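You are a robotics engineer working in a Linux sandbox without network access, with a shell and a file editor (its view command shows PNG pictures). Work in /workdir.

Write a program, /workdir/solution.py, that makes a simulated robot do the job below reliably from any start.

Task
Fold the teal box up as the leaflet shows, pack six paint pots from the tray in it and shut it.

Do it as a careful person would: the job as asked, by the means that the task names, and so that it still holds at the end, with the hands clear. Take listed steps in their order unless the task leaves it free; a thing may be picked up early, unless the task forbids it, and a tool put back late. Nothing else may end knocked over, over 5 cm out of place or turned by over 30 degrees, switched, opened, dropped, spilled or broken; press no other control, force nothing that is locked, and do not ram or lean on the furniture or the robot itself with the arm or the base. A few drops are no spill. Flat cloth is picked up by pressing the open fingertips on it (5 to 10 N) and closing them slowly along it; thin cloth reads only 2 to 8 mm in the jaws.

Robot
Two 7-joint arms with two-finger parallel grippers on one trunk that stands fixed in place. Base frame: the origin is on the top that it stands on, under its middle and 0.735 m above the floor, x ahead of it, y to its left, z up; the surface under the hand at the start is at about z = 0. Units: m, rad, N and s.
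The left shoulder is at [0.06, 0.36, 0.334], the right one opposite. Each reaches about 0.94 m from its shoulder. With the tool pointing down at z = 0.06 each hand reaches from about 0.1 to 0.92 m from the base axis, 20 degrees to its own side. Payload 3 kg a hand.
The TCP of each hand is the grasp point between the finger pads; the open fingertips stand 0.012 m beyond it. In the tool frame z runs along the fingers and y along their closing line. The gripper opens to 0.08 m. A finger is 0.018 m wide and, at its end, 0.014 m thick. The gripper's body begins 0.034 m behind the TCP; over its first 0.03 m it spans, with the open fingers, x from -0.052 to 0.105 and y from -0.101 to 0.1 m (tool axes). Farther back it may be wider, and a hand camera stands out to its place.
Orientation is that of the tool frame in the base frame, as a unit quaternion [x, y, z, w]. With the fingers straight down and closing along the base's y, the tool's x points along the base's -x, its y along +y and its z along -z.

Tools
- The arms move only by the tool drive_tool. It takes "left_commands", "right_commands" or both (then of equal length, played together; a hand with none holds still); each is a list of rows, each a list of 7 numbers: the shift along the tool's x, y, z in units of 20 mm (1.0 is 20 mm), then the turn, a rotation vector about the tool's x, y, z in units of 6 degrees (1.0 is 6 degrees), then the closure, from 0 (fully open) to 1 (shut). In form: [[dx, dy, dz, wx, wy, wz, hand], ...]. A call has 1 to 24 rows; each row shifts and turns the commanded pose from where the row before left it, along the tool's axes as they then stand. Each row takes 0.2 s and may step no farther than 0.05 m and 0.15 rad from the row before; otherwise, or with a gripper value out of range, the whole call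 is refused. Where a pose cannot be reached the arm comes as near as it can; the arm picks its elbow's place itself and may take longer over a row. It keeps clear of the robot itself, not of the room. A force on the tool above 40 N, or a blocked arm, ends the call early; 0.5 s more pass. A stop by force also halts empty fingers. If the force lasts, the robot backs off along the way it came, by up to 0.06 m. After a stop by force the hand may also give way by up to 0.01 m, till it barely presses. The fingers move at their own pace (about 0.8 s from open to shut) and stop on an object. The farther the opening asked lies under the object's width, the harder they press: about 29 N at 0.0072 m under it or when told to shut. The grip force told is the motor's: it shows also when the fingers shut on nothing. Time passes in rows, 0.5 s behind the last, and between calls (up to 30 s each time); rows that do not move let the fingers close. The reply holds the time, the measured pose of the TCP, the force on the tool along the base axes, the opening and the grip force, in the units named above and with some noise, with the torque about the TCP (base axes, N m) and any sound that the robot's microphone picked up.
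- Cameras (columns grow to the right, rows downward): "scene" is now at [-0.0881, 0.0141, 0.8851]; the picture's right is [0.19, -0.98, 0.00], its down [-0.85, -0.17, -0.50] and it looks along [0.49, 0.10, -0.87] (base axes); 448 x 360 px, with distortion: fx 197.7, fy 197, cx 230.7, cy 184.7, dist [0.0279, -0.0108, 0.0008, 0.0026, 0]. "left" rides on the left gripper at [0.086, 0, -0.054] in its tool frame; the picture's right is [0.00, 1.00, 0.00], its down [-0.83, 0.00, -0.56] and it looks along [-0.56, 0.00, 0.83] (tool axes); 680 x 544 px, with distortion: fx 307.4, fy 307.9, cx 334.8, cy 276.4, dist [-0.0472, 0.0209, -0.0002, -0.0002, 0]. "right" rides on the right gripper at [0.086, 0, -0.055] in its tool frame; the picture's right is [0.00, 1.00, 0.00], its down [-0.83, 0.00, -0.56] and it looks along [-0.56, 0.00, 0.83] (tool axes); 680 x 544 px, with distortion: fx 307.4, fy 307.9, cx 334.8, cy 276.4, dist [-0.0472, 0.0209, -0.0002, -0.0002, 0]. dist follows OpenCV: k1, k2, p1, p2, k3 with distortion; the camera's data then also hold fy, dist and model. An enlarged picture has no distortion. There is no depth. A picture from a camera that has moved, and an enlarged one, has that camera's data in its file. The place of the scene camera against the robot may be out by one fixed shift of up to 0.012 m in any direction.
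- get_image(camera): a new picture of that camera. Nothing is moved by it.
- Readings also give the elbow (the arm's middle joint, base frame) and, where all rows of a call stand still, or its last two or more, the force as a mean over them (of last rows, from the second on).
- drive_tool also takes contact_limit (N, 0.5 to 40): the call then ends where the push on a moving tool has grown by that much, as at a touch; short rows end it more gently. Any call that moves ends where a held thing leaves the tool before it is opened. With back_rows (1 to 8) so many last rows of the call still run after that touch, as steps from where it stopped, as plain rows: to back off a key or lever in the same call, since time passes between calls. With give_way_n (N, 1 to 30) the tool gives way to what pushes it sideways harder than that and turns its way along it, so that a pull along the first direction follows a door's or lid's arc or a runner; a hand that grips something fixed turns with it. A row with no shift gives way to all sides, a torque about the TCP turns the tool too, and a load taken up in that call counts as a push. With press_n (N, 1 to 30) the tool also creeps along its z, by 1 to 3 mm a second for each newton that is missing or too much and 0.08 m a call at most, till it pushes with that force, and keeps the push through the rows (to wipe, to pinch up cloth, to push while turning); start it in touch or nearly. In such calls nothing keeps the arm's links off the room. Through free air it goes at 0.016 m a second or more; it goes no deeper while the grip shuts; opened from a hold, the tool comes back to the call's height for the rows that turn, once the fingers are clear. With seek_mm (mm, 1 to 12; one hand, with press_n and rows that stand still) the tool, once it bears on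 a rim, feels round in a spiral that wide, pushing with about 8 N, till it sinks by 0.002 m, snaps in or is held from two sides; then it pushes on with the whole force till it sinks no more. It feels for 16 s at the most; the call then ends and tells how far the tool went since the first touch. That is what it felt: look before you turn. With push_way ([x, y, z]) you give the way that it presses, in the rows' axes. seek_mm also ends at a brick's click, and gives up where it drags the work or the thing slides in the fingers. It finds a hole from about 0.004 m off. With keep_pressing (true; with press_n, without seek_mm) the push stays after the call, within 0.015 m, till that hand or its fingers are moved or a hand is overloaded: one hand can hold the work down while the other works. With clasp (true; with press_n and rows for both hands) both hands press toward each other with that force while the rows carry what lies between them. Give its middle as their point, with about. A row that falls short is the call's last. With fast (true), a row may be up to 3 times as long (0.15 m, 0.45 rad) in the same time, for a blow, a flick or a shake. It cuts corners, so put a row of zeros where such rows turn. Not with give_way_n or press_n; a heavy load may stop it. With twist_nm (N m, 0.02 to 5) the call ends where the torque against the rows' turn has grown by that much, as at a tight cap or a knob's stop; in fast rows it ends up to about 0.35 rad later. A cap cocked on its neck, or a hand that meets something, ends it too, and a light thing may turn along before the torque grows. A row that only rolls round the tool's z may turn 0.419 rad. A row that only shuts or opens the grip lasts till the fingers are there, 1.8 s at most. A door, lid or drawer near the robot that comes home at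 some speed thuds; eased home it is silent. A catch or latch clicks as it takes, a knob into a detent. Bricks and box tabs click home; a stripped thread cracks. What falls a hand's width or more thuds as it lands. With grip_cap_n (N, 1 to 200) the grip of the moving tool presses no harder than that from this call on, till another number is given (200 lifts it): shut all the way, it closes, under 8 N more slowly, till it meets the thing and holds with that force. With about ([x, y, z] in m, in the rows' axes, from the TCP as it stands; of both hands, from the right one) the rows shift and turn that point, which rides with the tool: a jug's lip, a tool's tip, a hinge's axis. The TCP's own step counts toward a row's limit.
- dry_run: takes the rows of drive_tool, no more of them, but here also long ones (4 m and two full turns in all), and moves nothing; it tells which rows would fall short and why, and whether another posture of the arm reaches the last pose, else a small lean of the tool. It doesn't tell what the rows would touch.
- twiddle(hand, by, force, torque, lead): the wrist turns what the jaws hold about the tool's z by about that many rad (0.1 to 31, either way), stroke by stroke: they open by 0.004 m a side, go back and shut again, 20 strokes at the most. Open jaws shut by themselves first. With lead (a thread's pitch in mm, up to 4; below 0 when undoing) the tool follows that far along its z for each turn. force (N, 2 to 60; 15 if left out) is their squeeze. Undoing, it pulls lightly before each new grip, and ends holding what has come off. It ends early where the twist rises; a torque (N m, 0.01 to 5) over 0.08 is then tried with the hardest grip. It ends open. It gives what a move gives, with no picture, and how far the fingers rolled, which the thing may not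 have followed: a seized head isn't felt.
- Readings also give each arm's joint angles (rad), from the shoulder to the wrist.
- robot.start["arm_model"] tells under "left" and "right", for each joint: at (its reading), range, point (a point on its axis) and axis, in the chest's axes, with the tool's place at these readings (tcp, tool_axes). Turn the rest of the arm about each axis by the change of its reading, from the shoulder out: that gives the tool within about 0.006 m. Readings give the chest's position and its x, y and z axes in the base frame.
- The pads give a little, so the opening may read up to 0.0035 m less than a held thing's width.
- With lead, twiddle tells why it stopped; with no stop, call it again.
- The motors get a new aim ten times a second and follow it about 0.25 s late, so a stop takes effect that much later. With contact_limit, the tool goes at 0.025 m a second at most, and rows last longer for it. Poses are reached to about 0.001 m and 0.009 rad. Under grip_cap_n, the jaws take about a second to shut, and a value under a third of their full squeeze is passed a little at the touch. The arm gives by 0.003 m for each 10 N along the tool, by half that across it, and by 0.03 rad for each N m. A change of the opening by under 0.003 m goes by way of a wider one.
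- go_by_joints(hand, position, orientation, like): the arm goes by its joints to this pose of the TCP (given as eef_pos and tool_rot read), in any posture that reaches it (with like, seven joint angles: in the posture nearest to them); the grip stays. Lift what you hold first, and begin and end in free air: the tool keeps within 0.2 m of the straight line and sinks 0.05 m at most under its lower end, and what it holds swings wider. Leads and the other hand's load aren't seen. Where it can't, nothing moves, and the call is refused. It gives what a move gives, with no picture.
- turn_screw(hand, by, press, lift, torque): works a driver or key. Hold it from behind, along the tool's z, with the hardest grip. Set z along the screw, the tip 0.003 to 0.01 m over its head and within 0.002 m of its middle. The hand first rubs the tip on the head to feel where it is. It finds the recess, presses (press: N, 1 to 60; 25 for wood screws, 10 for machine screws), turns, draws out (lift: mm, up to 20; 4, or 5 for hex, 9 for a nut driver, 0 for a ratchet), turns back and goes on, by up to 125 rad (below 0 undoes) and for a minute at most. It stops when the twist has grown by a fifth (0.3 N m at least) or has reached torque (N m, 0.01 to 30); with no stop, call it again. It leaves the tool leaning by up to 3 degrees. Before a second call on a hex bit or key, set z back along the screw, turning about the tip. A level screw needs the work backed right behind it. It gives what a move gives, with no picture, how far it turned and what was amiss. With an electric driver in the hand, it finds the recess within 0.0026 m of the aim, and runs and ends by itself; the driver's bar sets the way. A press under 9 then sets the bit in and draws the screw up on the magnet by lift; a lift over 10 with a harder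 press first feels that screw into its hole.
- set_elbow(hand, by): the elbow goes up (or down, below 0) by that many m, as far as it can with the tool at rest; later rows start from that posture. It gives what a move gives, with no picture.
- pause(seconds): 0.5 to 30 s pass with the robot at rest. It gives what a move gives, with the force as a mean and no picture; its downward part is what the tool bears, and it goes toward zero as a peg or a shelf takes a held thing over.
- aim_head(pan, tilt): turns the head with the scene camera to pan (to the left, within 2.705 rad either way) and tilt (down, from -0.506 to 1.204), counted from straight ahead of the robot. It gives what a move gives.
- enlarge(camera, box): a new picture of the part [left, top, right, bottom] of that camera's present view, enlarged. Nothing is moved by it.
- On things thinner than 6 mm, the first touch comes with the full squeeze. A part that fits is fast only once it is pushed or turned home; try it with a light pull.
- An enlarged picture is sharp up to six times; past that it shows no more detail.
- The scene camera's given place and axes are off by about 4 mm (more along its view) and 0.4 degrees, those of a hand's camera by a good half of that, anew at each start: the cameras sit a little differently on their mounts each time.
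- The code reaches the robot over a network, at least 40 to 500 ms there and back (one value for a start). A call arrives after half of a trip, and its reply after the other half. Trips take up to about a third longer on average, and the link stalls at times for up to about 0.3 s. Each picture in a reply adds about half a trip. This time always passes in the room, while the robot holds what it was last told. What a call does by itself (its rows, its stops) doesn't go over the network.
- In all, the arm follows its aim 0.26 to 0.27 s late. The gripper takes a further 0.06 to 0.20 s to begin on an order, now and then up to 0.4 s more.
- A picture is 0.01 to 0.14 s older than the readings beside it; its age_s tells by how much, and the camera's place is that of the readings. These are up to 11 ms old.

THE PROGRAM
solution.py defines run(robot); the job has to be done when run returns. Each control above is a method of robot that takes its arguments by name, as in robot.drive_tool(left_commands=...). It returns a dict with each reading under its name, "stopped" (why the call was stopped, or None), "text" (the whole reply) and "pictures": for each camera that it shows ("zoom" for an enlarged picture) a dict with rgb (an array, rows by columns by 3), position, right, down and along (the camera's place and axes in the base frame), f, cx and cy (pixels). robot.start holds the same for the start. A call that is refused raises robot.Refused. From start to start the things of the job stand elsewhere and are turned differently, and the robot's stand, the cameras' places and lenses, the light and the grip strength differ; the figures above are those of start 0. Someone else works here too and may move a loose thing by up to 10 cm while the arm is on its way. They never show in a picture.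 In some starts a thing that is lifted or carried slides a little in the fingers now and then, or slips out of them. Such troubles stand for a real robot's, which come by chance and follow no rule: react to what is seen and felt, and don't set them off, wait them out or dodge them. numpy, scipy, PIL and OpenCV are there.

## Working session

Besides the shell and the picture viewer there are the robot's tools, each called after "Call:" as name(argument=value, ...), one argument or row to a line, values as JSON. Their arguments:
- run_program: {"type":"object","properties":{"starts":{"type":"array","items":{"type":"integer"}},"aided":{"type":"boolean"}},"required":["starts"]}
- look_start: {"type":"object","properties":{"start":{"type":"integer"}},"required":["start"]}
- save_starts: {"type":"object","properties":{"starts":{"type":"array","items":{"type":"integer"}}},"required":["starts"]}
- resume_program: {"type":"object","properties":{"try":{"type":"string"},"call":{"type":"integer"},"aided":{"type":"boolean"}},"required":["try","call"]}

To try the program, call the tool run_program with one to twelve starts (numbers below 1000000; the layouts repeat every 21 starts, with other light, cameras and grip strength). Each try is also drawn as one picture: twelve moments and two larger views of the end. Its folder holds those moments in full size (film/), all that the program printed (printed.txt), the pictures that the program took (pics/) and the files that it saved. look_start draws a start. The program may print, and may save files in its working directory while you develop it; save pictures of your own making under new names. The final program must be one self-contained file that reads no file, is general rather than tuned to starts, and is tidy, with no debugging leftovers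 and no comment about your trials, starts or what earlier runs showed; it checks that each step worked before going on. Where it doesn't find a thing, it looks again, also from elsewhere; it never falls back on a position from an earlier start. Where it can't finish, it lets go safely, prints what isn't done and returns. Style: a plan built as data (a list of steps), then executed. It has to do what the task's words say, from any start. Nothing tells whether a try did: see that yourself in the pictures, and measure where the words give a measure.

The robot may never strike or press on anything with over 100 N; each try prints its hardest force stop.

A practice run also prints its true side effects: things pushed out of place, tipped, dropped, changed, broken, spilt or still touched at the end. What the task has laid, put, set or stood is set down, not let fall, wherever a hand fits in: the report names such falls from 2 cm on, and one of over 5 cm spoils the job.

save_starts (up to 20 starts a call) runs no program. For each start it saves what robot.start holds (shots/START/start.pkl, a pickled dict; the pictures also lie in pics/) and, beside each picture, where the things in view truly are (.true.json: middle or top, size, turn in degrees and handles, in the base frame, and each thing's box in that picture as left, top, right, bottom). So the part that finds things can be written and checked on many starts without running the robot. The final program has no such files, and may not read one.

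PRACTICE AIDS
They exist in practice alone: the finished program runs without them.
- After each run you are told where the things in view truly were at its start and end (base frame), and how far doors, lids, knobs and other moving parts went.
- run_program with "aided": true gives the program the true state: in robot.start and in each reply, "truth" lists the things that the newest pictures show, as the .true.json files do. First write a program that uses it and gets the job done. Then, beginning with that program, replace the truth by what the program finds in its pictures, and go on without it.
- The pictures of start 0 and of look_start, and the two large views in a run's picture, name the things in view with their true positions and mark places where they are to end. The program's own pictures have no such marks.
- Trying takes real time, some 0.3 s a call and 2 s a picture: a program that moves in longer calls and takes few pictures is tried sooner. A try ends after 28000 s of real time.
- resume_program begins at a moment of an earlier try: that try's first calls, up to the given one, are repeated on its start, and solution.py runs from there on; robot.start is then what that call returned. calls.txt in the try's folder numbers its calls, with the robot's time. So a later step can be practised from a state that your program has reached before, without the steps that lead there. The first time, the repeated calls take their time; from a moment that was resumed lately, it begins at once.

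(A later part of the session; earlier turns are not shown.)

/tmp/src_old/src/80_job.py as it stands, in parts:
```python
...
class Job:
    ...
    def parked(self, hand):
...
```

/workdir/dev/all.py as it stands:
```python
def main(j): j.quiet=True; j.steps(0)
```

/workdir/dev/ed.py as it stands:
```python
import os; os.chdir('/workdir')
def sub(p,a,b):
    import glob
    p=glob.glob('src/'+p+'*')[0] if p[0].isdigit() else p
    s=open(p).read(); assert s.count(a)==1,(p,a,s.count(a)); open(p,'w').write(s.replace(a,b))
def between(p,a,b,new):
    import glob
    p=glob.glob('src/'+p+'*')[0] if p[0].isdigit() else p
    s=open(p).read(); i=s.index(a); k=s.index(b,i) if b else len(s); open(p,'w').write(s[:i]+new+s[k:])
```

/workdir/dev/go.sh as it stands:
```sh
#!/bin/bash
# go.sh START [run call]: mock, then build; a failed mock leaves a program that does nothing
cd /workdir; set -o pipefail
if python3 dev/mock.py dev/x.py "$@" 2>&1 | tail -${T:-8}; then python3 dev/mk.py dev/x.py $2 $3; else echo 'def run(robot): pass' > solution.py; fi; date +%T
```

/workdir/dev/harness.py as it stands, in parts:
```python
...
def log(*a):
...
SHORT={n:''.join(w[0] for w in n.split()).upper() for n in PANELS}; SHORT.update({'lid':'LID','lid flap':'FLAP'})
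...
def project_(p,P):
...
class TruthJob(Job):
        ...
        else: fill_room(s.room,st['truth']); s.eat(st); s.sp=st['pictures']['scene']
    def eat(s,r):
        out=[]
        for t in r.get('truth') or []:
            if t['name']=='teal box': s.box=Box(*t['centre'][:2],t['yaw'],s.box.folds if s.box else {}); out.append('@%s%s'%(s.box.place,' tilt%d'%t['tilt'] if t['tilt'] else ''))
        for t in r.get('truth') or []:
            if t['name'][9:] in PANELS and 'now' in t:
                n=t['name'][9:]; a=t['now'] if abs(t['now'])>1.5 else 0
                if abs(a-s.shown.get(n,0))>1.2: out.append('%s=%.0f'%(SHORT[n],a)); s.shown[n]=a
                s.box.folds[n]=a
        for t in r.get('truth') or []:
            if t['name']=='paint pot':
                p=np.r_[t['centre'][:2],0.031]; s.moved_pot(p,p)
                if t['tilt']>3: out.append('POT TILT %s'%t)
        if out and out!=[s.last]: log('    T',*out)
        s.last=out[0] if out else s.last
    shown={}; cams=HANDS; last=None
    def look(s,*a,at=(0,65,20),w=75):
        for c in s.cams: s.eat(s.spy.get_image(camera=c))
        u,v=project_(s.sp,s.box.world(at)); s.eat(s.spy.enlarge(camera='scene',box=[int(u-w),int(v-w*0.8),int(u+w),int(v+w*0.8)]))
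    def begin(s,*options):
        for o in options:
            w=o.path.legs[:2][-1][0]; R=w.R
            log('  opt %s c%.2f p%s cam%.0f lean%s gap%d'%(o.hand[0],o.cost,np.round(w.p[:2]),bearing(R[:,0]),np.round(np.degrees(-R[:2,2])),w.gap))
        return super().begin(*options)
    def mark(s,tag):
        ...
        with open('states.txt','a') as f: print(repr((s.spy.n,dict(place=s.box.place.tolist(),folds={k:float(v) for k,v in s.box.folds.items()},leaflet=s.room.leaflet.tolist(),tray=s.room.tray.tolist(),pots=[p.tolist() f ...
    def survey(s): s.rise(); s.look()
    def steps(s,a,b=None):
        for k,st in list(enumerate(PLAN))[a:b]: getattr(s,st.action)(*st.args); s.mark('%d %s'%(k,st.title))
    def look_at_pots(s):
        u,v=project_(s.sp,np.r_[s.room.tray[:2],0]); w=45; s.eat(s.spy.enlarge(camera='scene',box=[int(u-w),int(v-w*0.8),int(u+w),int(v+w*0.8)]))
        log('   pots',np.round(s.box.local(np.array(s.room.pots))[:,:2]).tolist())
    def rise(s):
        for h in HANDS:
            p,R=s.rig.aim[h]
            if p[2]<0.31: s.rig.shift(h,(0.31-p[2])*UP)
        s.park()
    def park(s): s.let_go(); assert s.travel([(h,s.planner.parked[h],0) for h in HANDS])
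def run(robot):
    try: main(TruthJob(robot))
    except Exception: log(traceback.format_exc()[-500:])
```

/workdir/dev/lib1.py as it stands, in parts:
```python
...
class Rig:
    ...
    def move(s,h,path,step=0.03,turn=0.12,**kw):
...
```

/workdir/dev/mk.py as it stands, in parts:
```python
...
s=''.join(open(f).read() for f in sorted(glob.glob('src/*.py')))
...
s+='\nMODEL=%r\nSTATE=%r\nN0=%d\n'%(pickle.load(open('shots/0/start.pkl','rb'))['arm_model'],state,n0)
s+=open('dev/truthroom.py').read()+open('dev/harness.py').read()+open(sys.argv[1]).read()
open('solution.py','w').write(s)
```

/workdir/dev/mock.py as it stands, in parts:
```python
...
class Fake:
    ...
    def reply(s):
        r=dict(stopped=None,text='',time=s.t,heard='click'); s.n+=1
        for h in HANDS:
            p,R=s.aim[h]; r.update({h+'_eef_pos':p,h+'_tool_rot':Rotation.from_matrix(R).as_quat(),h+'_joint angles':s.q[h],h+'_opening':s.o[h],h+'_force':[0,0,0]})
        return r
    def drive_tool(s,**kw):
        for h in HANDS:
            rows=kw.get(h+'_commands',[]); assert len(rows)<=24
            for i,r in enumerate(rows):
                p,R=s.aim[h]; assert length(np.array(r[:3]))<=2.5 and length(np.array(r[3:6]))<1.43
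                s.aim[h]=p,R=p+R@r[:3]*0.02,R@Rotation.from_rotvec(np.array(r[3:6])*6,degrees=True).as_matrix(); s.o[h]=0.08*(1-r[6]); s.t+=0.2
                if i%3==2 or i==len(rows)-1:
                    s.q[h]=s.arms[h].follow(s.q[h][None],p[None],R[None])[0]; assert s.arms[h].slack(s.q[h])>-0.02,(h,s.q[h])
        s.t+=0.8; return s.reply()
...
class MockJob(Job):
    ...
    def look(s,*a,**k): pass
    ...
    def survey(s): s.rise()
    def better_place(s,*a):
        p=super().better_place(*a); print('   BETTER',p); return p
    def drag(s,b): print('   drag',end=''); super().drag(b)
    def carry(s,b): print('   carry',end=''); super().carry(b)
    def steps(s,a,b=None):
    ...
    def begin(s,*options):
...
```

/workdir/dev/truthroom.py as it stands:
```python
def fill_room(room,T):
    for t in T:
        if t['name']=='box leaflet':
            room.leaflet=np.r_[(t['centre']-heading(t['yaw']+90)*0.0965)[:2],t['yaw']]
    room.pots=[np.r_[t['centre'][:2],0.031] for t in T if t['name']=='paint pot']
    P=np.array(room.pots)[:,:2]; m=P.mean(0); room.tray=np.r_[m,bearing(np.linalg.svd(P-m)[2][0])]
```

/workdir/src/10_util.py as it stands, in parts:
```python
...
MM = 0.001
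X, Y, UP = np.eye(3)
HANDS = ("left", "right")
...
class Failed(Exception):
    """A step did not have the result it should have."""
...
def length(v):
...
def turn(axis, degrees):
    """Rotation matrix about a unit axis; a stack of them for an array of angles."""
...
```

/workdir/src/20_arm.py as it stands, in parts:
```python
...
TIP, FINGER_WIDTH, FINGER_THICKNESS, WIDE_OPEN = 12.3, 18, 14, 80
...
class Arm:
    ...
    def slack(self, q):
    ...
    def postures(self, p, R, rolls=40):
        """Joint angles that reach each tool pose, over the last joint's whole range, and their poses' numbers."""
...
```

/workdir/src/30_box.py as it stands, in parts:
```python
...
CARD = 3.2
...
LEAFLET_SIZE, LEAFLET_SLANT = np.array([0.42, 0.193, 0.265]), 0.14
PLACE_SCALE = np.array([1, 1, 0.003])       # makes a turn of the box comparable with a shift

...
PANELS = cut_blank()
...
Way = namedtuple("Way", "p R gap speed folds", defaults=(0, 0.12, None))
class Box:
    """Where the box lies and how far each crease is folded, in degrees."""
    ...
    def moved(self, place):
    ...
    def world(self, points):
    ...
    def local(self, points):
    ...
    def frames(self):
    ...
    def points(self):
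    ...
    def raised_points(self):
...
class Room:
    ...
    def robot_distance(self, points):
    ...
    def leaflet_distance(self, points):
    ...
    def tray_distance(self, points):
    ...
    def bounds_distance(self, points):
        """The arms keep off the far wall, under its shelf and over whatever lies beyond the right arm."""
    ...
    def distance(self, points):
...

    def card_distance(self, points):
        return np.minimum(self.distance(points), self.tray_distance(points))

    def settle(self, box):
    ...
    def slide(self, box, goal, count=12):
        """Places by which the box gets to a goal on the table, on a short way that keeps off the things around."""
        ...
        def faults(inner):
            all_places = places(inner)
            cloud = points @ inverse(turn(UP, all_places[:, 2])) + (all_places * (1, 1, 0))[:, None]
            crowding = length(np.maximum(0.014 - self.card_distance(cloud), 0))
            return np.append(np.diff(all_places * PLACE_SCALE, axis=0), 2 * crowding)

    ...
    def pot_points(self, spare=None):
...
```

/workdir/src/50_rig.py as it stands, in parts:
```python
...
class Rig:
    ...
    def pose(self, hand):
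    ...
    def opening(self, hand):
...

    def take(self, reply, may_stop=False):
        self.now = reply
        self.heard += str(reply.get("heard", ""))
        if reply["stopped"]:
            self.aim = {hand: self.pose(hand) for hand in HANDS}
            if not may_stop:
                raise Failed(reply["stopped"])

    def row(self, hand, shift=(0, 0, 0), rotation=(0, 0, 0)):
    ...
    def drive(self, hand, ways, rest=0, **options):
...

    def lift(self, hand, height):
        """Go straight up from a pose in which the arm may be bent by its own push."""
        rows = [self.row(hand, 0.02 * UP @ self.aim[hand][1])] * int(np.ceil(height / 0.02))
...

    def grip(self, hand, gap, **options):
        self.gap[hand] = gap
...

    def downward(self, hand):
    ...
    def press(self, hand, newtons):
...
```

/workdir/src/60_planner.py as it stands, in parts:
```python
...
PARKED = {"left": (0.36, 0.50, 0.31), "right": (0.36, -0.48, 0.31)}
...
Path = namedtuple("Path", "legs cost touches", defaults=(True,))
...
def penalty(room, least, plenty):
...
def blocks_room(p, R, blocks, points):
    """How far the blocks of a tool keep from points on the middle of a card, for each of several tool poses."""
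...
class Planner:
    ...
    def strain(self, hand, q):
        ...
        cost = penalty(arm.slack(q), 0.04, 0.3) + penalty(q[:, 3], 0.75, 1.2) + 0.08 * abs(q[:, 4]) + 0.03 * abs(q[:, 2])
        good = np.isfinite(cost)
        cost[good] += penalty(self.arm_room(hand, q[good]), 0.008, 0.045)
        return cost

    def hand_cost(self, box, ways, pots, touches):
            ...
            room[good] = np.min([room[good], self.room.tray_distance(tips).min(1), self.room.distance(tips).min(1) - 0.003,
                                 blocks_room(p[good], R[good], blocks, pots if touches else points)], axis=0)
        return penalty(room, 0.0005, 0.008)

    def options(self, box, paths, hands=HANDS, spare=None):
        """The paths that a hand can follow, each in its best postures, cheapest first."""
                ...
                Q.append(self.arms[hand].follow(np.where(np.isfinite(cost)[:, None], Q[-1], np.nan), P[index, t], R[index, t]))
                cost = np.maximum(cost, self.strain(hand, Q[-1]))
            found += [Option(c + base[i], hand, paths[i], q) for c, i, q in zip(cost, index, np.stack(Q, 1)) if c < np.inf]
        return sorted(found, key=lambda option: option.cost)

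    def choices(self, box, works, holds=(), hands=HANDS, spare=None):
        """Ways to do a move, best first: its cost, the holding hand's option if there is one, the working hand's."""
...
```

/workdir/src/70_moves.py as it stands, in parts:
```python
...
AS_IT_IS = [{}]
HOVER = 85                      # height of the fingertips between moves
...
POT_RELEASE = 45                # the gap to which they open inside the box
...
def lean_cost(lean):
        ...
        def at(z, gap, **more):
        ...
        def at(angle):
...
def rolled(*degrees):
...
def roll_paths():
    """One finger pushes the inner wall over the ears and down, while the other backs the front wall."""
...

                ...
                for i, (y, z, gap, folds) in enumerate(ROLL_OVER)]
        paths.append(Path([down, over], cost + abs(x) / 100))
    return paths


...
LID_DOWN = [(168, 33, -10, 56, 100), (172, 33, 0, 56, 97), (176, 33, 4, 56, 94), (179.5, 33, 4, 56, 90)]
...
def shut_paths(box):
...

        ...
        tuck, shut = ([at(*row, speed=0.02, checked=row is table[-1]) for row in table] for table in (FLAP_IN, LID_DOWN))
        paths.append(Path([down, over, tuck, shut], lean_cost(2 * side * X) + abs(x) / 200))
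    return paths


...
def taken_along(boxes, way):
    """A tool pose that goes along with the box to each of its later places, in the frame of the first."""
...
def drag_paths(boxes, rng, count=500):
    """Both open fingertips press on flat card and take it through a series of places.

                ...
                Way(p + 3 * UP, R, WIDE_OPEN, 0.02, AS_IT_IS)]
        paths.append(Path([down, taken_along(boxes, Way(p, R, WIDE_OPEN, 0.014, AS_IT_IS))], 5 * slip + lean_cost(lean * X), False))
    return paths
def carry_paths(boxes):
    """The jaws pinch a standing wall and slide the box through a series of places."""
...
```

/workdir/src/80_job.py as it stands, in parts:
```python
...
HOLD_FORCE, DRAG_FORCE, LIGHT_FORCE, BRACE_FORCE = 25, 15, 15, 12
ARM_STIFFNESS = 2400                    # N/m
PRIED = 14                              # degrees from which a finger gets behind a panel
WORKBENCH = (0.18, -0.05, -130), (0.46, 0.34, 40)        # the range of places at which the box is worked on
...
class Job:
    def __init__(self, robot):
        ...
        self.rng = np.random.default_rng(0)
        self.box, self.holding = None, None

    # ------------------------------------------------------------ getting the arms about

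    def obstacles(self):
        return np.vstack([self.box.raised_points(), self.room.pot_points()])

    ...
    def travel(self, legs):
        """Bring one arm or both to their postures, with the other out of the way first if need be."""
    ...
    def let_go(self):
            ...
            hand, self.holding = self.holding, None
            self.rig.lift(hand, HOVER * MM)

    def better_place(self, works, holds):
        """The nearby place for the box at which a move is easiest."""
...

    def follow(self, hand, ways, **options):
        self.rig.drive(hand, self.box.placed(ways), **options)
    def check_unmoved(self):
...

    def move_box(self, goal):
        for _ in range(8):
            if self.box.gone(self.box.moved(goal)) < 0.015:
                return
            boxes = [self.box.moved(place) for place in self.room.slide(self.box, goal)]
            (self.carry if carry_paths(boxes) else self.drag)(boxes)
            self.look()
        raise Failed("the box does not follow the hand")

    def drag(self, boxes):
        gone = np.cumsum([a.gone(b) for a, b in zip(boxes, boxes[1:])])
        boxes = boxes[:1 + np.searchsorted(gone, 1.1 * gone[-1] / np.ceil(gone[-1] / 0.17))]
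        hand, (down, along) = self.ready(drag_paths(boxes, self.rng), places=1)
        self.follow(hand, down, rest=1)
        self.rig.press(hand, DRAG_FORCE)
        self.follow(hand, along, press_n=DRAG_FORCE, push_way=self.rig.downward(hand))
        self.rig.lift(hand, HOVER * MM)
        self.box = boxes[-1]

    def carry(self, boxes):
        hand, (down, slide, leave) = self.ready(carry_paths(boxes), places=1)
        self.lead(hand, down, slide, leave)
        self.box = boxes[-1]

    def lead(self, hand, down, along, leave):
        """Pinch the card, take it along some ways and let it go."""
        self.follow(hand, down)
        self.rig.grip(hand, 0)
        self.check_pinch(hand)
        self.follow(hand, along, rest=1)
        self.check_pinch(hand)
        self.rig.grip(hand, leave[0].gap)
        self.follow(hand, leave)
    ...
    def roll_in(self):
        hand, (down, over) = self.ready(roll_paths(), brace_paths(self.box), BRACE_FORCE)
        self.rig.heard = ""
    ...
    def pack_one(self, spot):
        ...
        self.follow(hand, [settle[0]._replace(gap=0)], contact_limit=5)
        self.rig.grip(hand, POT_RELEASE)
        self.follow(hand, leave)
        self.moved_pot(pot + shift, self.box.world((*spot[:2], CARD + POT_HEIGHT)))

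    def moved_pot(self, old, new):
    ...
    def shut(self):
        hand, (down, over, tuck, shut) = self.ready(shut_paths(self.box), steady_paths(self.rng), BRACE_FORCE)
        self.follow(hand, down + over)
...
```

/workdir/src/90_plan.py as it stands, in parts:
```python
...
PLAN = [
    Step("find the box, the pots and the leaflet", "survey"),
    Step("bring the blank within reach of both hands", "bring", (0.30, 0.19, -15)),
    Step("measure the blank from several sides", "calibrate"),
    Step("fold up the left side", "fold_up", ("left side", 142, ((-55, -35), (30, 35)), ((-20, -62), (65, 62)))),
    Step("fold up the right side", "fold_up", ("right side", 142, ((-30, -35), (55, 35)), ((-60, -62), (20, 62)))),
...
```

View /workdir/my/a.png

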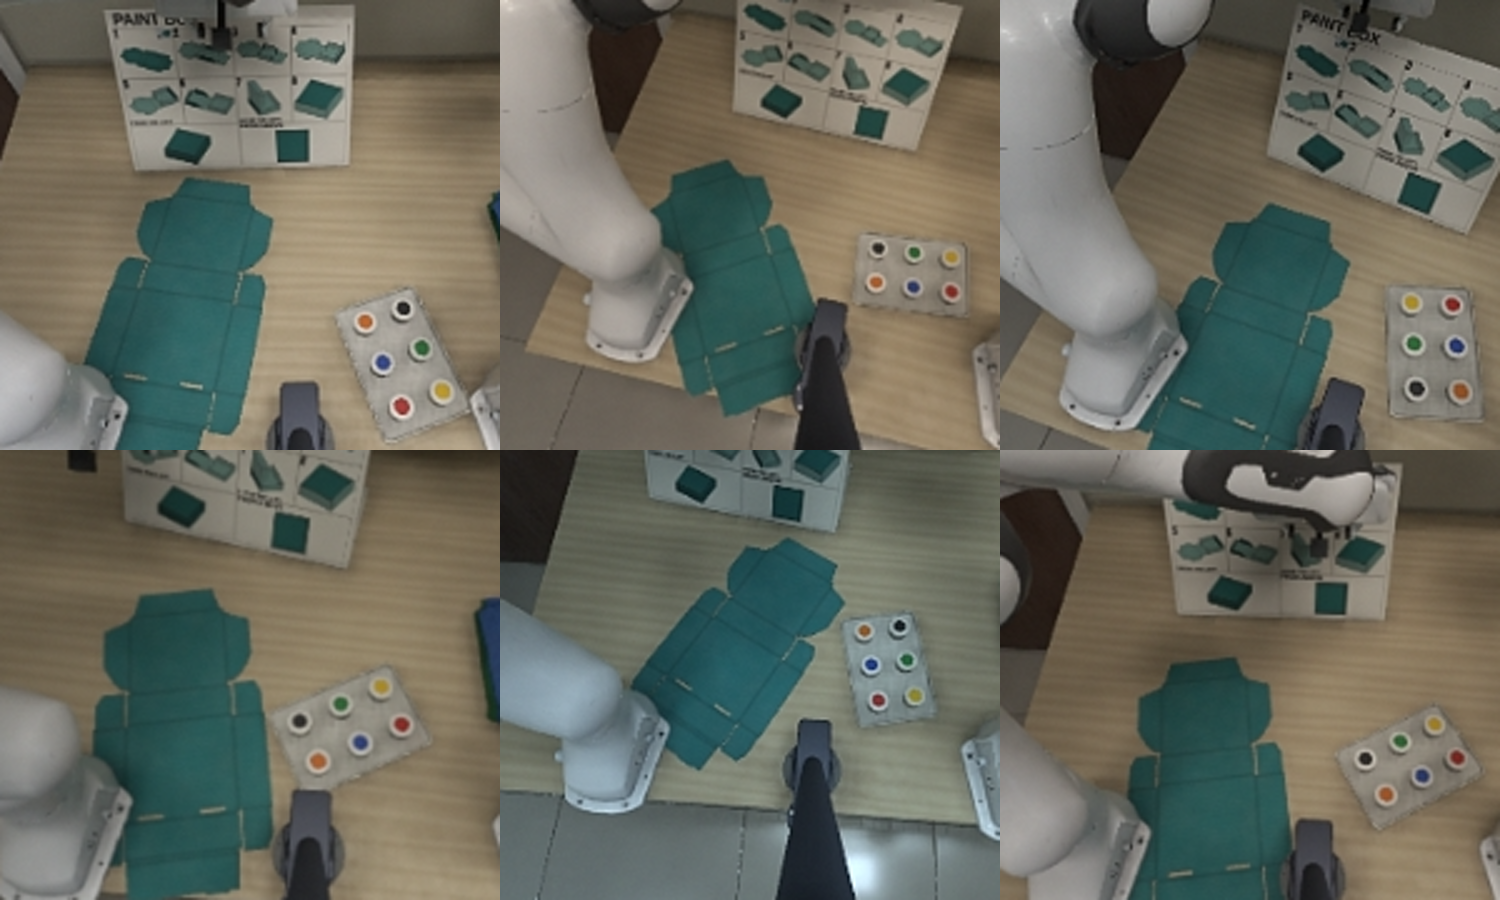

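```bash
cd /workdir; python3 - <<'E'
exec(open('/workdir/dev/ed.py').read())
sub('30','''    def card_distance(self, points):
        return np.minimum(self.distance(points), self.tray_distance(points))
''','''    def card_distance(self, points, passing=False):
        """Flat card can pass under the robot's feet, though it cannot be worked on there."""
        robot = np.where(passing & (points[..., 2] < 2 * CARD * MM), 1, self.robot_distance(points))
        return np.min([robot, self.leaflet_distance(points), self.bounds_distance(points), self.tray_distance(points)], axis=0)
''')
sub('30','self.card_distance(cloud), 0))','self.card_distance(cloud, passing=True), 0))')
sub('30','PLACE_SCALE =','TABLE_LEFT = 0.5                            # beyond this y the card may overhang the table\nPLACE_SCALE =')
sub('60','''                                 blocks_room(p[good], R[good], blocks, pots if touches else points)], axis=0)
''','''                                 blocks_room(p[good], R[good], blocks, pots if touches else points),
                                 np.maximum(TABLE_LEFT - tips[..., 1], tips[..., 2] - 0.01).min(1)], axis=0)
''')
sub('60','''                cost = np.maximum(cost, self.strain(hand, Q[-1]))
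''','''                cost = np.maximum(cost, self.strain(hand, Q[-1]))
            cost += 0.2 * np.ptp(np.array(Q)[..., 4], axis=0)
''')
between('50','    def lift(self','    def grip(','''    def lift(self, hand, to):
        """Go straight up to a height from a pose in which the arm may be bent by its own push."""
        p, R = self.aim[hand]
        count = int(np.ceil((to - p[2]) / 0.024))
        if count > 0:
            self.take(self.robot.drive_tool(**{hand + "_commands": [self.row(hand, (to - p[2]) / count * UP @ R)] * count}))
            self.aim[hand] = self.pose(hand)

''')
sub('70','''        paths.append(Path([down, over], cost + abs(x) / 100))''','''        paths.append(Path([down, over, [at(-55, HOVER, 36, folds=[rolled(90, 88, 92)])]], cost + abs(x) / 100))''')
sub('70','''        paths.append(Path([down, over, tuck, shut], lean''','''        leave = [at(*LID_DOWN[-1], off=(0, 0, 60), checked=True)]
        paths.append(Path([down, over, tuck, shut, leave], lean''')
sub('70','''        paths.append(Path([down, taken_along(boxes, Way(p, R, WIDE_OPEN, 0.014, AS_IT_IS))], 5 * slip + lean_cost(lean * X), False))''',
'''        along = taken_along(boxes, Way(p, R, WIDE_OPEN, 0.014, AS_IT_IS))
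        paths.append(Path([down, along, taken_along(boxes, down[0])[-1:]], 5 * slip + lean_cost(lean * X), False))''')
sub('80','self.box, self.holding = None, None','self.box, self.holding, self.hover = None, None, None')
sub('80','''            self.rig.lift(hand, HOVER * MM)

    def better''','''            self.rig.lift(hand, self.hover)

    def better''')
between('80','    def better_place(','    def follow(','''    def better_place(self, works, holds=()):
        """The nearby place for the box at which a move is easiest."""
        boxes = [self.box.moved(place) for place in self.rng.uniform(*WORKBENCH, (1000, 3))]
        boxes = sorted((box for box in boxes if self.room.card_distance(box.points()[::3]).min() > 0.012), key=self.box.gone)
        few = [[paths[i] for i in self.rng.permutation(len(paths))[:count]] for paths, count in ((works, 50), (holds, 250))]
        least, best = np.inf, None
        for box in boxes:
            effort = 4 * self.box.gone(box)
            if effort > least - 0.7:
                break
            cost = effort + next(self.planner.choices(box, *few), [np.inf])[0]
            if cost < least:
                least, best = cost, box.place
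        if best is None:
            raise Failed("the arms reach it nowhere")
        return best

    def take_up(self, works, holds=(), force=HOLD_FORCE):
        """Have one hand hold the card and the other stand at the start of a path. Gives that hand and the path's legs."""
        for _, *options in self.planner.choices(self.box, works, holds):
            if self.begin(*options):
                self.check_unmoved()
                if holds:
                    down = options[0].path.legs[0]
                    self.holding, self.hover = options[0].hand, down[0].p[2] * MM
                    self.follow(self.holding, down, rest=1)
                    self.rig.press(self.holding, force)
                return options[-1].hand, options[-1].path.legs
        return None

    def ready(self, works, holds, force=HOLD_FORCE):
        """Take up a move, with the box moved first if the arms cannot do it where it lies."""
        for attempt in range(3):
            if attempt:
                self.move_box(self.better_place(works, holds))
            taken = self.take_up(works, holds, force)
            if taken:
                return taken
        raise Failed("it is out of the arms' reach")

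''')
between('80','    def move_box(','    def lead(','''    def move_box(self, goal):
        for _ in range(10):
            if self.box.gone(self.box.moved(goal)) < 0.015:
                return
            boxes = [self.box.moved(place) for place in self.room.slide(self.box, goal)]
            if not any(move(boxes[:count]) for count in (None, 7, 4, 2) for move in (self.carry, self.drag)):
                raise Failed("neither hand can move the box")
            self.look()
        raise Failed("the box does not follow the hand")

    def drag(self, boxes):
        gone = np.cumsum([a.gone(b) for a, b in zip(boxes, boxes[1:])])
        boxes = boxes[:2 + np.searchsorted(gone, 0.9 * gone[-1] / np.ceil(gone[-1] / 0.17))]
        taken = self.take_up(drag_paths(boxes, self.rng))
        if taken:
            hand, (down, along, leave) = taken
            self.follow(hand, down, rest=1)
            self.rig.press(hand, DRAG_FORCE)
            self.follow(hand, along, press_n=DRAG_FORCE, push_way=self.rig.downward(hand))
            self.rig.lift(hand, leave[0].p[2] * MM)
            self.box = boxes[-1]
        return taken

    def carry(self, boxes):
        paths = carry_paths(boxes)
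        taken = paths and self.take_up(paths)
        if taken:
            self.lead(taken[0], *taken[1])
            self.box = boxes[-1]
        return taken

''')
sub('80','hand, (down, over) = self.ready(roll_paths()','hand, (down, over, leave) = self.ready(roll_paths()')
sub('80','''        self.rig.lift(hand, HOVER * MM)
        if "click"''','''        self.rig.lift(hand, leave[0].p[2] * MM)
        if "click"''')
sub('80','(down, over, tuck, shut) =','(down, over, tuck, shut, leave) =')
sub('80','''        self.rig.lift(hand, HOVER * MM)
        self.box.folds.update({"back''','''        self.rig.lift(hand, leave[0].p[2] * MM)
        self.box.folds.update({"back''')
E
cat > dev/mockall.sh <<'E'
#!/bin/bash
cd /workdir; export OMP_NUM_THREADS=1 OPENBLAS_NUM_THREADS=1
echo ${@:-$(seq 0 19)} | tr ' ' '\n' | xargs -P2 -I{} sh -c 'python3 dev/mock.py dev/all.py {} > mocks/{}.txt 2>&1'
for i in ${@:-$(seq 0 19)}; do echo $i drags $(grep -o drag mocks/$i.txt | wc -l) better@ $(grep -A3 BETTER mocks/$i.txt | awk '/BETTER/{b++} /==/{if(b){match($0,/== [0-9]+/); printf "%s(%d) ",substr($0,RSTART+3,RLENGTH-3),b}; b=0}') $(grep == mocks/$i.txt | tail -1 | sed 's/.*== /| /') $(tail -1 mocks/$i.txt | grep -v ==); done
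E
chmod +x dev/mockall.sh
python3 - <<'E'
exec(open('/workdir/dev/ed.py').read())
sub('dev/mock.py',"def drag(s,b): print('   drag',end=''); super().drag(b)","def drag(s,b): r=super().drag(b); print('   drag' if r else ' x',end=''); return r")
sub('dev/mock.py',"def carry(s,b): print('   carry',end=''); super().carry(b)","def carry(s,b): r=super().carry(b); print('   carry' if r else '',end=''); return r")
E
time timeout 570 dev/mockall.sh 0 2 5 13 16 17 12 18
```

```text
0 drags 2 better@ 14(2) 19(1) 20(1) | 27 shut the lid t=874 calls 406 cpu 219 [0.356 0.075 6.359]
2 drags 1 better@ 4(1) 14(1) 15(1) 18(1) 19(1) | 20 raise the back wall t=698 calls 320 cpu 170 [ 0.282 0.225 -23.811] AssertionError: ('left', array([ 1.595, -0.233, -1.184, 3.113, -0.718, 0.077, -3.657]))
5 drags 5 better@ 4(1) 5(1) | 5 turn in the left front ear t=283 calls 119 cpu 26 [ 0.284 0.255 -5.409] AssertionError: ('left', array([-0.406, -0.152, 0.263, 3.058, 1.301, 0.083, -0.857]))
13 drags 4 better@ 4(1) 5(1) 9(1) | 9 turn in the right back ear t=378 calls 167 cpu 54 [0.318 0.192 9.862] AssertionError: ('left', array([ 0.516, -0.188, -0.273, 3.15 , -0.257, 0.045, -1.712]))
16 drags 4 better@ 3(1) 4(1) | 5 turn in the left front ear t=248 calls 104 cpu 59 [ 0.34 0.248 15.979] AssertionError: ('left', array([-0.367, -0.154, -0.135, 3.121, -0.428, 0.026, -0.835]))
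17 drags 3 better@ 19(1) | 27 shut the lid t=874 calls 390 cpu 136 [ 0.311 0.115 -3.954]
12 drags 3 better@ 4(1) 8(1) 9(1) 14(1) 15(1) | 27 shut the lid t=926 calls 423 cpu 139 [ 0.346 0.129 -4.547]
18 drags 4 better@ 9(1) 19(1) | 27 shut the lid t=873 calls 396 cpu 132 [0.336 0.061 1.762]
real	8m45.626s
user	15m7.160s
sys	0m15.597s
```

```bash
cd /workdir && for i in 2 5 13 16; do echo "#### $i"; grep -v '^ *[~^]*$' mocks/$i.txt | grep -A40 'Traceback' | grep -A1 'File "/workdir/src/80' | grep -v '^--' | sed 's/.*src.//' | tr -s ' ' | tr '\n' ' '; echo; done; for i in 0 2 12; do echo "#### $i";  grep -v '^ *[~^]*$' mocks/$i.txt | grep -B1 -A2 BETTER | cut -c1-130; done
```

```text
#### 2
80_job.py", line 275, in pack  self.pack_one(next_spot(packed, self.rng)) 80_job.py", line 301, in pack_one  self.rig.drive(hand, [way._replace(gap=0) for way in ways]) 
#### 5
80_job.py", line 218, in turn_ear  self.check_fold(name, spring_back(EAR_TURN), 55) 80_job.py", line 125, in check_fold  self.let_go() 80_job.py", line 69, in let_go  self.rig.lift(hand, self.hover) 
#### 13
80_job.py", line 203, in pry  self.check_fold(name, spring_back(55), PRIED) 80_job.py", line 125, in check_fold  self.let_go() 80_job.py", line 69, in let_go  self.rig.lift(hand, self.hover) 
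#### 16
80_job.py", line 218, in turn_ear  self.check_fold(name, spring_back(EAR_TURN), 55) 80_job.py", line 125, in check_fold  self.let_go() 80_job.py", line 69, in let_go  self.rig.lift(hand, self.hover) 
#### 0
   carry== 13 bring the lid within reach t=420 calls 184 cpu 31 [  0.224   0.102 -38.948]
   BETTER [0.295 0.078 8.122]
   carry   BETTER [ 0.308  0.045 11.806]
   carry== 14 fold up the right wing t=493 calls 221 cpu 120 [ 0.308  0.045 11.806]
== 15 fold up the left wing t=541 calls 243 cpu 125 [ 0.308  0.045 11.806]
--
== 18 crease the left back ear t=631 calls 283 cpu 133 [ 0.37  0.12 -2.  ]
   BETTER [0.327 0.098 8.03 ]
   carry== 19 crease the right back ear t=671 calls 302 cpu 180 [0.327 0.098 8.03 ]
   BETTER [0.356 0.075 6.359]
   carry== 20 raise the back wall t=720 calls 326 cpu 208 [0.356 0.075 6.359]
== 21 pack pot 1 t=743 calls 337 cpu 210 [0.356 0.075 6.359]
#### 2
== 3 fold up the left side t=113 calls 47 cpu 7 [  0.298   0.193 -15.5  ]
   BETTER [  0.278   0.204 -40.148]
   carry== 4 fold up the right side t=177 calls 78 cpu 44 [  0.278   0.204 -40.148]
== 5 turn in the left front ear t=208 calls 93 cpu 46 [  0.278   0.204 -40.148]
--
   carry== 13 bring the lid within reach t=409 calls 186 cpu 57 [  0.219   0.097 -39.721]
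   BETTER [  0.196   0.258 -41.985]
   carry== 14 fold up the right wing t=468 calls 212 cpu 91 [  0.196   0.258 -41.985]
   BETTER [  0.211   0.212 -51.54 ]
   carry== 15 fold up the left wing t=529 calls 240 cpu 99 [  0.211   0.212 -51.54 ]
== 16 fold up the flap t=575 calls 259 cpu 105 [  0.211   0.212 -51.54 ]
   carry== 17 bring the box between the arms t=591 calls 268 cpu 106 [ 0.341  0.129 -5.446]
   BETTER [  0.357   0.261 -42.404]
   carry== 18 crease the left back ear t=630 calls 286 cpu 148 [  0.357   0.261 -42.404]
   BETTER [  0.282   0.225 -23.811]
   carry== 19 crease the right back ear t=671 calls 306 cpu 169 [  0.282   0.225 -23.811]
== 20 raise the back wall t=698 calls 320 cpu 170 [  0.282   0.225 -23.811]
#### 12
== 3 fold up the left side t=150 calls 57 cpu 10 [  0.295   0.19  -16.889]
   BETTER [  0.246   0.204 -11.87 ]
   carry== 4 fold up the right side t=217 calls 87 cpu 46 [  0.246   0.204 -11.87 ]
== 5 turn in the left front ear t=245 calls 100 cpu 49 [  0.246   0.204 -11.87 ]
--
   carry== 7 bring the back ears and the front within reach t=290 calls 120 cpu 51 [ 0.348  0.203 -4.331]
   BETTER [  0.404   0.291 -15.665]
   carry== 8 turn in the left back ear t=333 calls 144 cpu 63 [  0.404   0.291 -15.665]
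   BETTER [  0.416   0.338 -10.062]
   carry== 9 turn in the right back ear t=385 calls 169 cpu 66 [  0.416   0.338 -10.062]
== 10 lift the edge of the inner wall t=411 calls 181 cpu 67 [  0.416   0.338 -10.062]
--
   carry== 13 bring the lid within reach t=488 calls 214 cpu 69 [  0.238   0.11  -38.83 ]
   BETTER [0.302 0.083 1.661]
   carry== 14 fold up the right wing t=545 calls 242 cpu 104 [0.302 0.083 1.661]
   BETTER [ 0.319  0.064 14.216]
   carry== 15 fold up the left wing t=607 calls 271 cpu 113 [ 0.319  0.064 14.216]
== 16 fold up the flap t=659 calls 294 cpu 119 [ 0.319  0.064 14.216]
```

```bash
cd /workdir && python3 - <<'E'
exec(open('/workdir/dev/ed.py').read())
sub('60','''        good = np.isfinite(cost)
        cost[good] +=''','''        cost += penalty(length(np.sin(q[:, [1, 5]])), 0.12, 0.25)       # shoulder and wrist both straight
        good = np.isfinite(cost)
        cost[good] +=''')
sub('80','self.box, self.holding, self.hover = None, None, None','''self.box = None
        self.holding, self.hover = None, None       # the hand that holds the card down, and the height it came from
        self.way_back = []                          # to where a pot in the jaws was taken''')
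sub('80','''    # ------------------------------------------------------------ getting the arms about
''','''    def attempt(self, step):
        """Do a step; where it goes wrong, step back, look at everything anew and try again."""
        for tries in range(TRIES):
            try:
                if tries:
                    self.survey()
                getattr(self, step.action)(*step.args)
                return True
            except (Failed, self.rig.robot.Refused) as trouble:
                print(f"Trying to {step.title}: {trouble}")
        return False

    # ------------------------------------------------------------ getting the arms about

    def withdraw(self):
        """Let go of whatever the hands hold, a pot where it was taken, and bring both out of the way."""
        for hand in sorted(HANDS, key=lambda hand: hand == self.holding):
            if self.rig.squeezes(hand):
                if self.way_back:
                    self.rig.lift(hand, self.way_back[0].p[2])
                    self.rig.drive(hand, self.way_back[:1])
                    self.rig.drive(hand, self.way_back[1:], contact_limit=5)
                self.rig.grip(hand, min(self.rig.opening(hand) + 12, WIDE_OPEN), grip_cap_n=200)
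            self.rig.lift(hand, 0.16 if self.box else PARKED[hand][2])
        self.holding, self.way_back = None, []
        if not self.travel([(hand, self.planner.parked[hand], 0) for hand in HANDS]):
            raise Failed("the arms find no way back")
''')
sub('80','ARM_STIFFNESS =','TRIES = 4\nARM_STIFFNESS =')
sub('80','''        self.rig.grip(hand, 0)
        for ways in ([lifted]''','''        self.way_back = [way._replace(gap=0) for way in (lifted, low)]
        self.rig.grip(hand, 0)
        for ways in ([lifted]''')
sub('80','''        self.rig.grip(hand, POT_RELEASE)
''','''        self.rig.grip(hand, POT_RELEASE)
        self.way_back = []
''')
sub('80','''        return np.vstack([self.box.raised_points(), self.room.pot_points()])''','''        return np.vstack([self.room.pot_points()] + ([self.box.raised_points()] if self.box else []))''')
sub('50','''    def take(self''','''    def squeezes(self, hand):
        return self.opening(hand) > max(self.gap[hand], 0.5) + 1 and self.now[hand + "_grip_force"] > 5

    def take(self''')
# harness
between('dev/harness.py','    def eat(s,r):','        for t in r.get(\'truth\') or []:\n            if t[\'name\']==\'paint pot\'','''    def eat(s,r):
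        out=[]; T=r.get('truth') or []
        for t in T:
            if t['name']=='teal box': s.box=Box(*t['centre'][:2],t['yaw'],s.box.folds if s.box else {}); s.tilt=t['tilt']; out.append('')
        for t in T:
            if t['name'][9:] in PANELS and 'now' in t:
                n=t['name'][9:]; a=t['now'] if abs(t['now'])>1.5 else 0
                if abs(a-s.shown.get(n,0))>1.2: out.append('%s=%.0f'%(SHORT[n],a)); s.shown[n]=a
                s.box.folds[n]=a
        if out and out[0]=='':
            F=s.box.frames(); A=[np.zeros(3)]; B=[s.box.origin]
            for n,t in {t['name'][9:]:t for t in T if 'pivot' in t and t['name'][9:] in PANELS}.items():
                h=PANELS[n].hinge*((109.25/84,1,1) if 'ear' in n else 1); a=F[n][0]@h+F[n][1]
                if length((s.box.world(a)-t['pivot'])[:2])<0.004: A.append(a); B.append(t['pivot'])
            p0=s.box.place
            s.box=s.box.moved(optimize.least_squares(lambda p:np.r_[(Box(*p).world(A)-B)[:,:2].ravel()/MM,p[2]-p0[2]],p0,x_scale=[MM,MM,1]).x)
            out[0]='@%s%s'%(np.round(s.box.place*(1000,1000,1)),' tilt%d'%s.tilt if s.tilt else '')
''')
between('dev/harness.py',"        for t in r.get('truth') or []:\n            if t['name']=='paint pot'",'        if out and out!=',"""        for t in T:
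            if t['name']=='paint pot':
                p=np.r_[t['centre'][:2],t['foot_top_z'][1]]; s.moved_pot(p,p)
                if t['tilt']>3: out.append('POT TILT %s %s'%(t['centre'],t['tilt']))
""")
between('dev/harness.py','    def look(s,','    def begin(','''    npics=0
    def zoom(s,P,margin=0.04):
        uv=project_(s.sp,P); c=(uv.max(1)+uv.min(1))/2; w=max(np.ptp(uv[0])/2,np.ptp(uv[1])/1.6)+margin*230; w=max(w,38); c=np.clip(c,(w,.8*w),(448-w,360-.8*w))
        return s.spy.enlarge(camera='scene',box=[int(c[0]-w),int(c[1]-w*0.8),int(c[0]+w),int(c[1]+w*0.8)])
    def note(s,kind,rs,args=()):
        before=(s.box.place.copy(),dict(s.box.folds)); T=[t for r in rs for t in r.get('truth') or []]; s.eat({'truth':T})
        pickle.dump(dict(kind=kind,args=args,call=s.spy.n,pics=list(range(s.npics,s.npics+len(rs))),now={k:v for k,v in s.rig.now.items() if k not in('pictures','truth')},before=before,place=s.box.place,folds=dict(s.box.folds),truth=T,pots=list(s.room.pots),step=s.step),open('looks.pkl','ab')); s.npics+=len(rs)
    step=-1
    def look(s,*a): s.note('box',[s.spy.get_image(camera=c) for c in s.cams]+[s.zoom(s.box.points())],a)
''')
between('dev/harness.py','    def survey(s)','def run(','''    def survey(s):
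        box=s.box
        if s.step==0: s.box=None
        s.withdraw(); s.box=box
        if s.step==0: s.rig.take(s.spy.aim_head(pan=0.3,tilt=1.1))
        r=s.spy.get_image(camera='scene'); s.sp=r['pictures']['scene']; pots=list(s.room.pots); tray=s.room.tray
        if sum(t['name']=='paint pot' for t in r['truth'])==6:
            fill_room(s.room,r['truth'])
            if s.step>20: s.room.tray=tray
        L=s.room.leaflet
        s.note('survey',[r,s.zoom(np.array([(-0.15,-0.1,0),(0.55,0.55,0),(-0.15,0.55,0),(0.55,-0.1,0)]),0),s.zoom(np.r_[L[:2],0]+np.array([(x,y,z) for x in(-.21,.21) for y,z in((0,0),(.14,.265))])@turn(UP,L[2]).T,0.03),s.zoom(np.r_[s.room.tray[:2],0][None],0.2)])
    def steps(s,a,b=None):
        for s.step,st in list(enumerate(PLAN))[a:b]:
            assert s.attempt(st); s.mark('%d %s'%(s.step,st.title))
    def look_at_pots(s):
        s.note('pots',[s.zoom(np.r_[s.room.tray[:2],0][None],0.2)])
        log('   pots',np.round(s.box.local(np.array(s.room.pots))[:,:2]).tolist())
    def park(s): s.let_go(); assert s.travel([(h,s.planner.parked[h],0) for h in HANDS])
_print=print
def print(*a,**k):
    if not k: log('!!',*a)
    _print(*a,**k)
''')
sub('dev/mock.py',"def survey(s): s.rise()","def survey(s): box=s.box; s.box=None; s.withdraw(); s.box=box")
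sub('dev/mock.py',"h+'_force':[0,0,0]","h+'_force':[0,0,0],h+'_grip_force':0")
sub('dev/mock.py',"assert s.arms[h].slack(s.q[h])>-0.02,(h,s.q[h])","assert np.isfinite(s.q[h]).all()\n                    if s.arms[h].slack(s.q[h])<-0.02: print('LIMIT',h,s.q[h]); Q=s.arms[h].postures(p[None],R[None])[0]; s.q[h]=Q[np.argmin(length(Q-s.q[h]))]")
E
cat > dev/x.py <<'E'
def main(j):
    globals()['TRIES']=2
    j.steps(0); j.withdraw(); j.look()
E
T=70 dev/go.sh 14 | cut -c1-150
```

```text
 r c0.01 p[ 0 50] cam-0 lean[-0. -0.] gap0 
== 2 measure the blank from several sides t=96 calls 36 cpu 5 [  0.295   0.187 -17.208]
 l c0.34 p[16. 28.] cam39 lean[17. -0.] gap0  r c0.80 p[-156.  -52.] cam90 lean[ -0. -15.] gap0 
 l c0.45 p[27. 68.] cam52 lean[15. 15.] gap0  r c0.26 p[-145.  -55.] cam90 lean[-0. -0.] gap0 
== 3 fold up the left side t=137 calls 54 cpu 9 [  0.295   0.187 -17.208]
 l c0.53 p[47. 28.] cam125 lean[-9.  8.] gap0  r c0.64 p[156. -52.] cam-90 lean[ -0. -15.] gap0 
 r c0.22 p[-47. -46.] cam-167 lean[ -8. -13.] gap0  l c0.66 p[141.  46.] cam177 lean[14. 21.] gap0 
== 4 fold up the right side t=190 calls 76 cpu 16 [  0.295   0.187 -17.208]
 l c0.20 p[ 57. 257.] cam128 lean[ 3. -3.] gap0  r c0.18 p[ -79. -119.] cam-84 lean[-0. -0.] gap0 
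== 5 turn in the left front ear t=218 calls 90 cpu 19 [  0.295   0.187 -17.208]
 l c0.19 p[ 63. 254.] cam9 lean[ 0. -0.] gap0  r c0.16 p[  79. -119.] cam84 lean[-0. -0.] gap0 
== 6 turn in the right front ear t=247 calls 103 cpu 21 [  0.295   0.187 -17.208]
 r c0.02 p[ 89. -26.] cam-89 lean[-0. -0.] gap0 
   carry== 7 bring the back ears and the front within reach t=259 calls 110 cpu 22 [ 0.355  0.2   -2.   ]
 l c1.24 p[ 56. 288.] cam5 lean[26. -4.] gap80  r c0.26 p[-79. 116.] cam84 lean[ -1. -12.] gap0 
== 8 turn in the left back ear t=287 calls 124 cpu 24 [ 0.355  0.2   -2.   ]
 r c0.00 p[  22. -172.] cam-102 lean[1. 1.] gap0  l c0.35 p[ 79. 116.] cam96 lean[  1. -12.] gap0 
== 9 turn in the right back ear t=316 calls 138 cpu 26 [ 0.355  0.2   -2.   ]
 l c0.29 p[ 89. 128.] cam105 lean[-8.  2.] gap80  r c0.04 p[  -0. -203.] cam180 lean[-0. -0.] gap0 
== 10 lift the edge of the inner wall t=337 calls 148 cpu 27 [ 0.355  0.2   -2.   ]
 l c0.82 p[30. 35.] cam89 lean[-6.  8.] gap0  r c0.35 p[ -15. -189.] cam-90 lean[ -0. -12.] gap0 
== 11 raise the front wall t=361 calls 157 cpu 29 [ 0.355  0.2   -2.   ]
 l c1.72 p[ 0. 88.] cam90 lean[-0. 21.] gap42  r c0.21 p[   0. -170.] cam0 lean[-0. -0.] gap36 
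== 12 roll the inner wall over the ears and click its tabs in t=392 calls 170 cpu 29 [ 0.355  0.2   -2.   ]
 r c0.05 p[ 72. -44.] cam-93 lean[-0. -0.] gap0 
   carry== 13 bring the lid within reach t=408 calls 178 cpu 29 [  0.225   0.095 -42.   ]
 l c0.38 p[-52. 236.] cam178 lean[-14.   6.] gap0  r c0.33 p[142. 203.] cam-90 lean[ -0. -15.] gap0 
 l c0.47 p[-48. 252.] cam155 lean[-19.   5.] gap0  r c0.55 p[133. 200.] cam-43 lean[ -0. -21.] gap0 
== 14 fold up the right wing t=448 calls 197 cpu 39 [  0.225   0.095 -42.   ]
 r c0.06 p[ 85. 181.] cam-66 lean[-3. -9.] gap80  l c1.10 p[-142.  230.] cam90 lean[-0. -0.] gap0 
 r c0.08 p[ 83. 185.] cam-65 lean[ -5. -10.] gap80  l c1.37 p[-135.  227.] cam87 lean[-14.  21.] gap0 
== 15 fold up the left wing t=498 calls 219 cpu 47 [  0.225   0.095 -42.   ]
 r c0.11 p[ 37. 144.] cam-82 lean[  2. -13.] gap0  l c0.44 p[-12. 334.] cam-0 lean[-15.  -0.] gap0 
 r c0.16 p[ 45. 151.] cam-89 lean[ -1. -15.] gap0  l c0.42 p[ 20. 327.] cam136 lean[-0. 15.] gap0 
== 16 fold up the flap t=542 calls 238 cpu 53 [  0.225   0.095 -42.   ]
 r c0.06 p[-78.  35.] cam-87 lean[-0. -0.] gap0 
   carry== 17 bring the box between the arms t=553 calls 245 cpu 54 [ 0.37  0.12 -2.  ]
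 r c0.46 p[ 83. -41.] cam-101 lean[-24.  -9.] gap80  l c0.40 p[-84.  61.] cam90 lean[-0. 15.] gap78 
== 18 crease the left back ear t=576 calls 256 cpu 55 [ 0.37  0.12 -2.  ]
 r c0.30 p[-93. -17.] cam-96 lean[20. -2.] gap80  l c0.38 p[84. 61.] cam90 lean[-0. 15.] gap78 
== 19 crease the right back ear t=598 calls 265 cpu 57 [ 0.37  0.12 -2.  ]
 r c1.18 p[-44. -77.] cam-125 lean[-18.  -3.] gap0  l c0.30 p[ 80. 218.] cam90 lean[-0. 29.] gap0 
== 20 raise the back wall t=626 calls 280 cpu 58 [ 0.37  0.12 -2.  ]
 l c1.08 p[-194. -231.] cam70 lean[-3. -9.] gap38 
== 21 pack pot 1 t=651 calls 291 cpu 60 [ 0.37  0.12 -2.  ]
 l c0.90 p[-183. -297.] cam30 lean[9. 5.] gap38 
== 22 pack pot 2 t=669 calls 301 cpu 61 [ 0.37  0.12 -2.  ]
 l c0.43 p[-261. -237.] cam-30 lean[-0. -0.] gap38 
== 23 pack pot 3 t=688 calls 311 cpu 61 [ 0.37  0.12 -2.  ]
 l c1.29 p[-252. -305.] cam70 lean[3. 9.] gap38 
== 24 pack pot 4 t=708 calls 321 cpu 62 [ 0.37  0.12 -2.  ]
 l c0.99 p[-175. -366.] cam50 lean[6. 8.] gap38 
== 25 pack pot 5 t=729 calls 332 cpu 63 [ 0.37  0.12 -2.  ]
Traceback (most recent call last):
  File "/workdir/dev/mock.py", line 59, in <module>
    main(j)
    ~~~~^^^
  File "<string>", line 3, in main
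  File "/workdir/dev/mock.py", line 37, in steps
    for k,st in list(enumerate(PLAN))[a:b]: getattr(s,st.action)(*st.args); s.mark('%d %s'%(k,st.title))
                                            ~~~~~~~~~~~~~~~~~~~~^^^^^^^^^^
  File "/workdir/src/80_job.py", line 304, in pack
    self.pack_one(next_spot(packed, self.rng))
    ~~~~~~~~~~~~~^^^^^^^^^^^^^^^^^^^^^^^^^^^^^
  File "/workdir/src/80_job.py", line 318, in pack_one
    pot, hand, (down, across, settle, leave) = self.reach_pot(spot)
                                               ~~~~~~~~~~~~~~^^^^^^
  File "/workdir/src/80_job.py", line 315, in reach_pot
    raise Failed("no pot is within reach")
Failed: no pot is within reach
22:24:41
```

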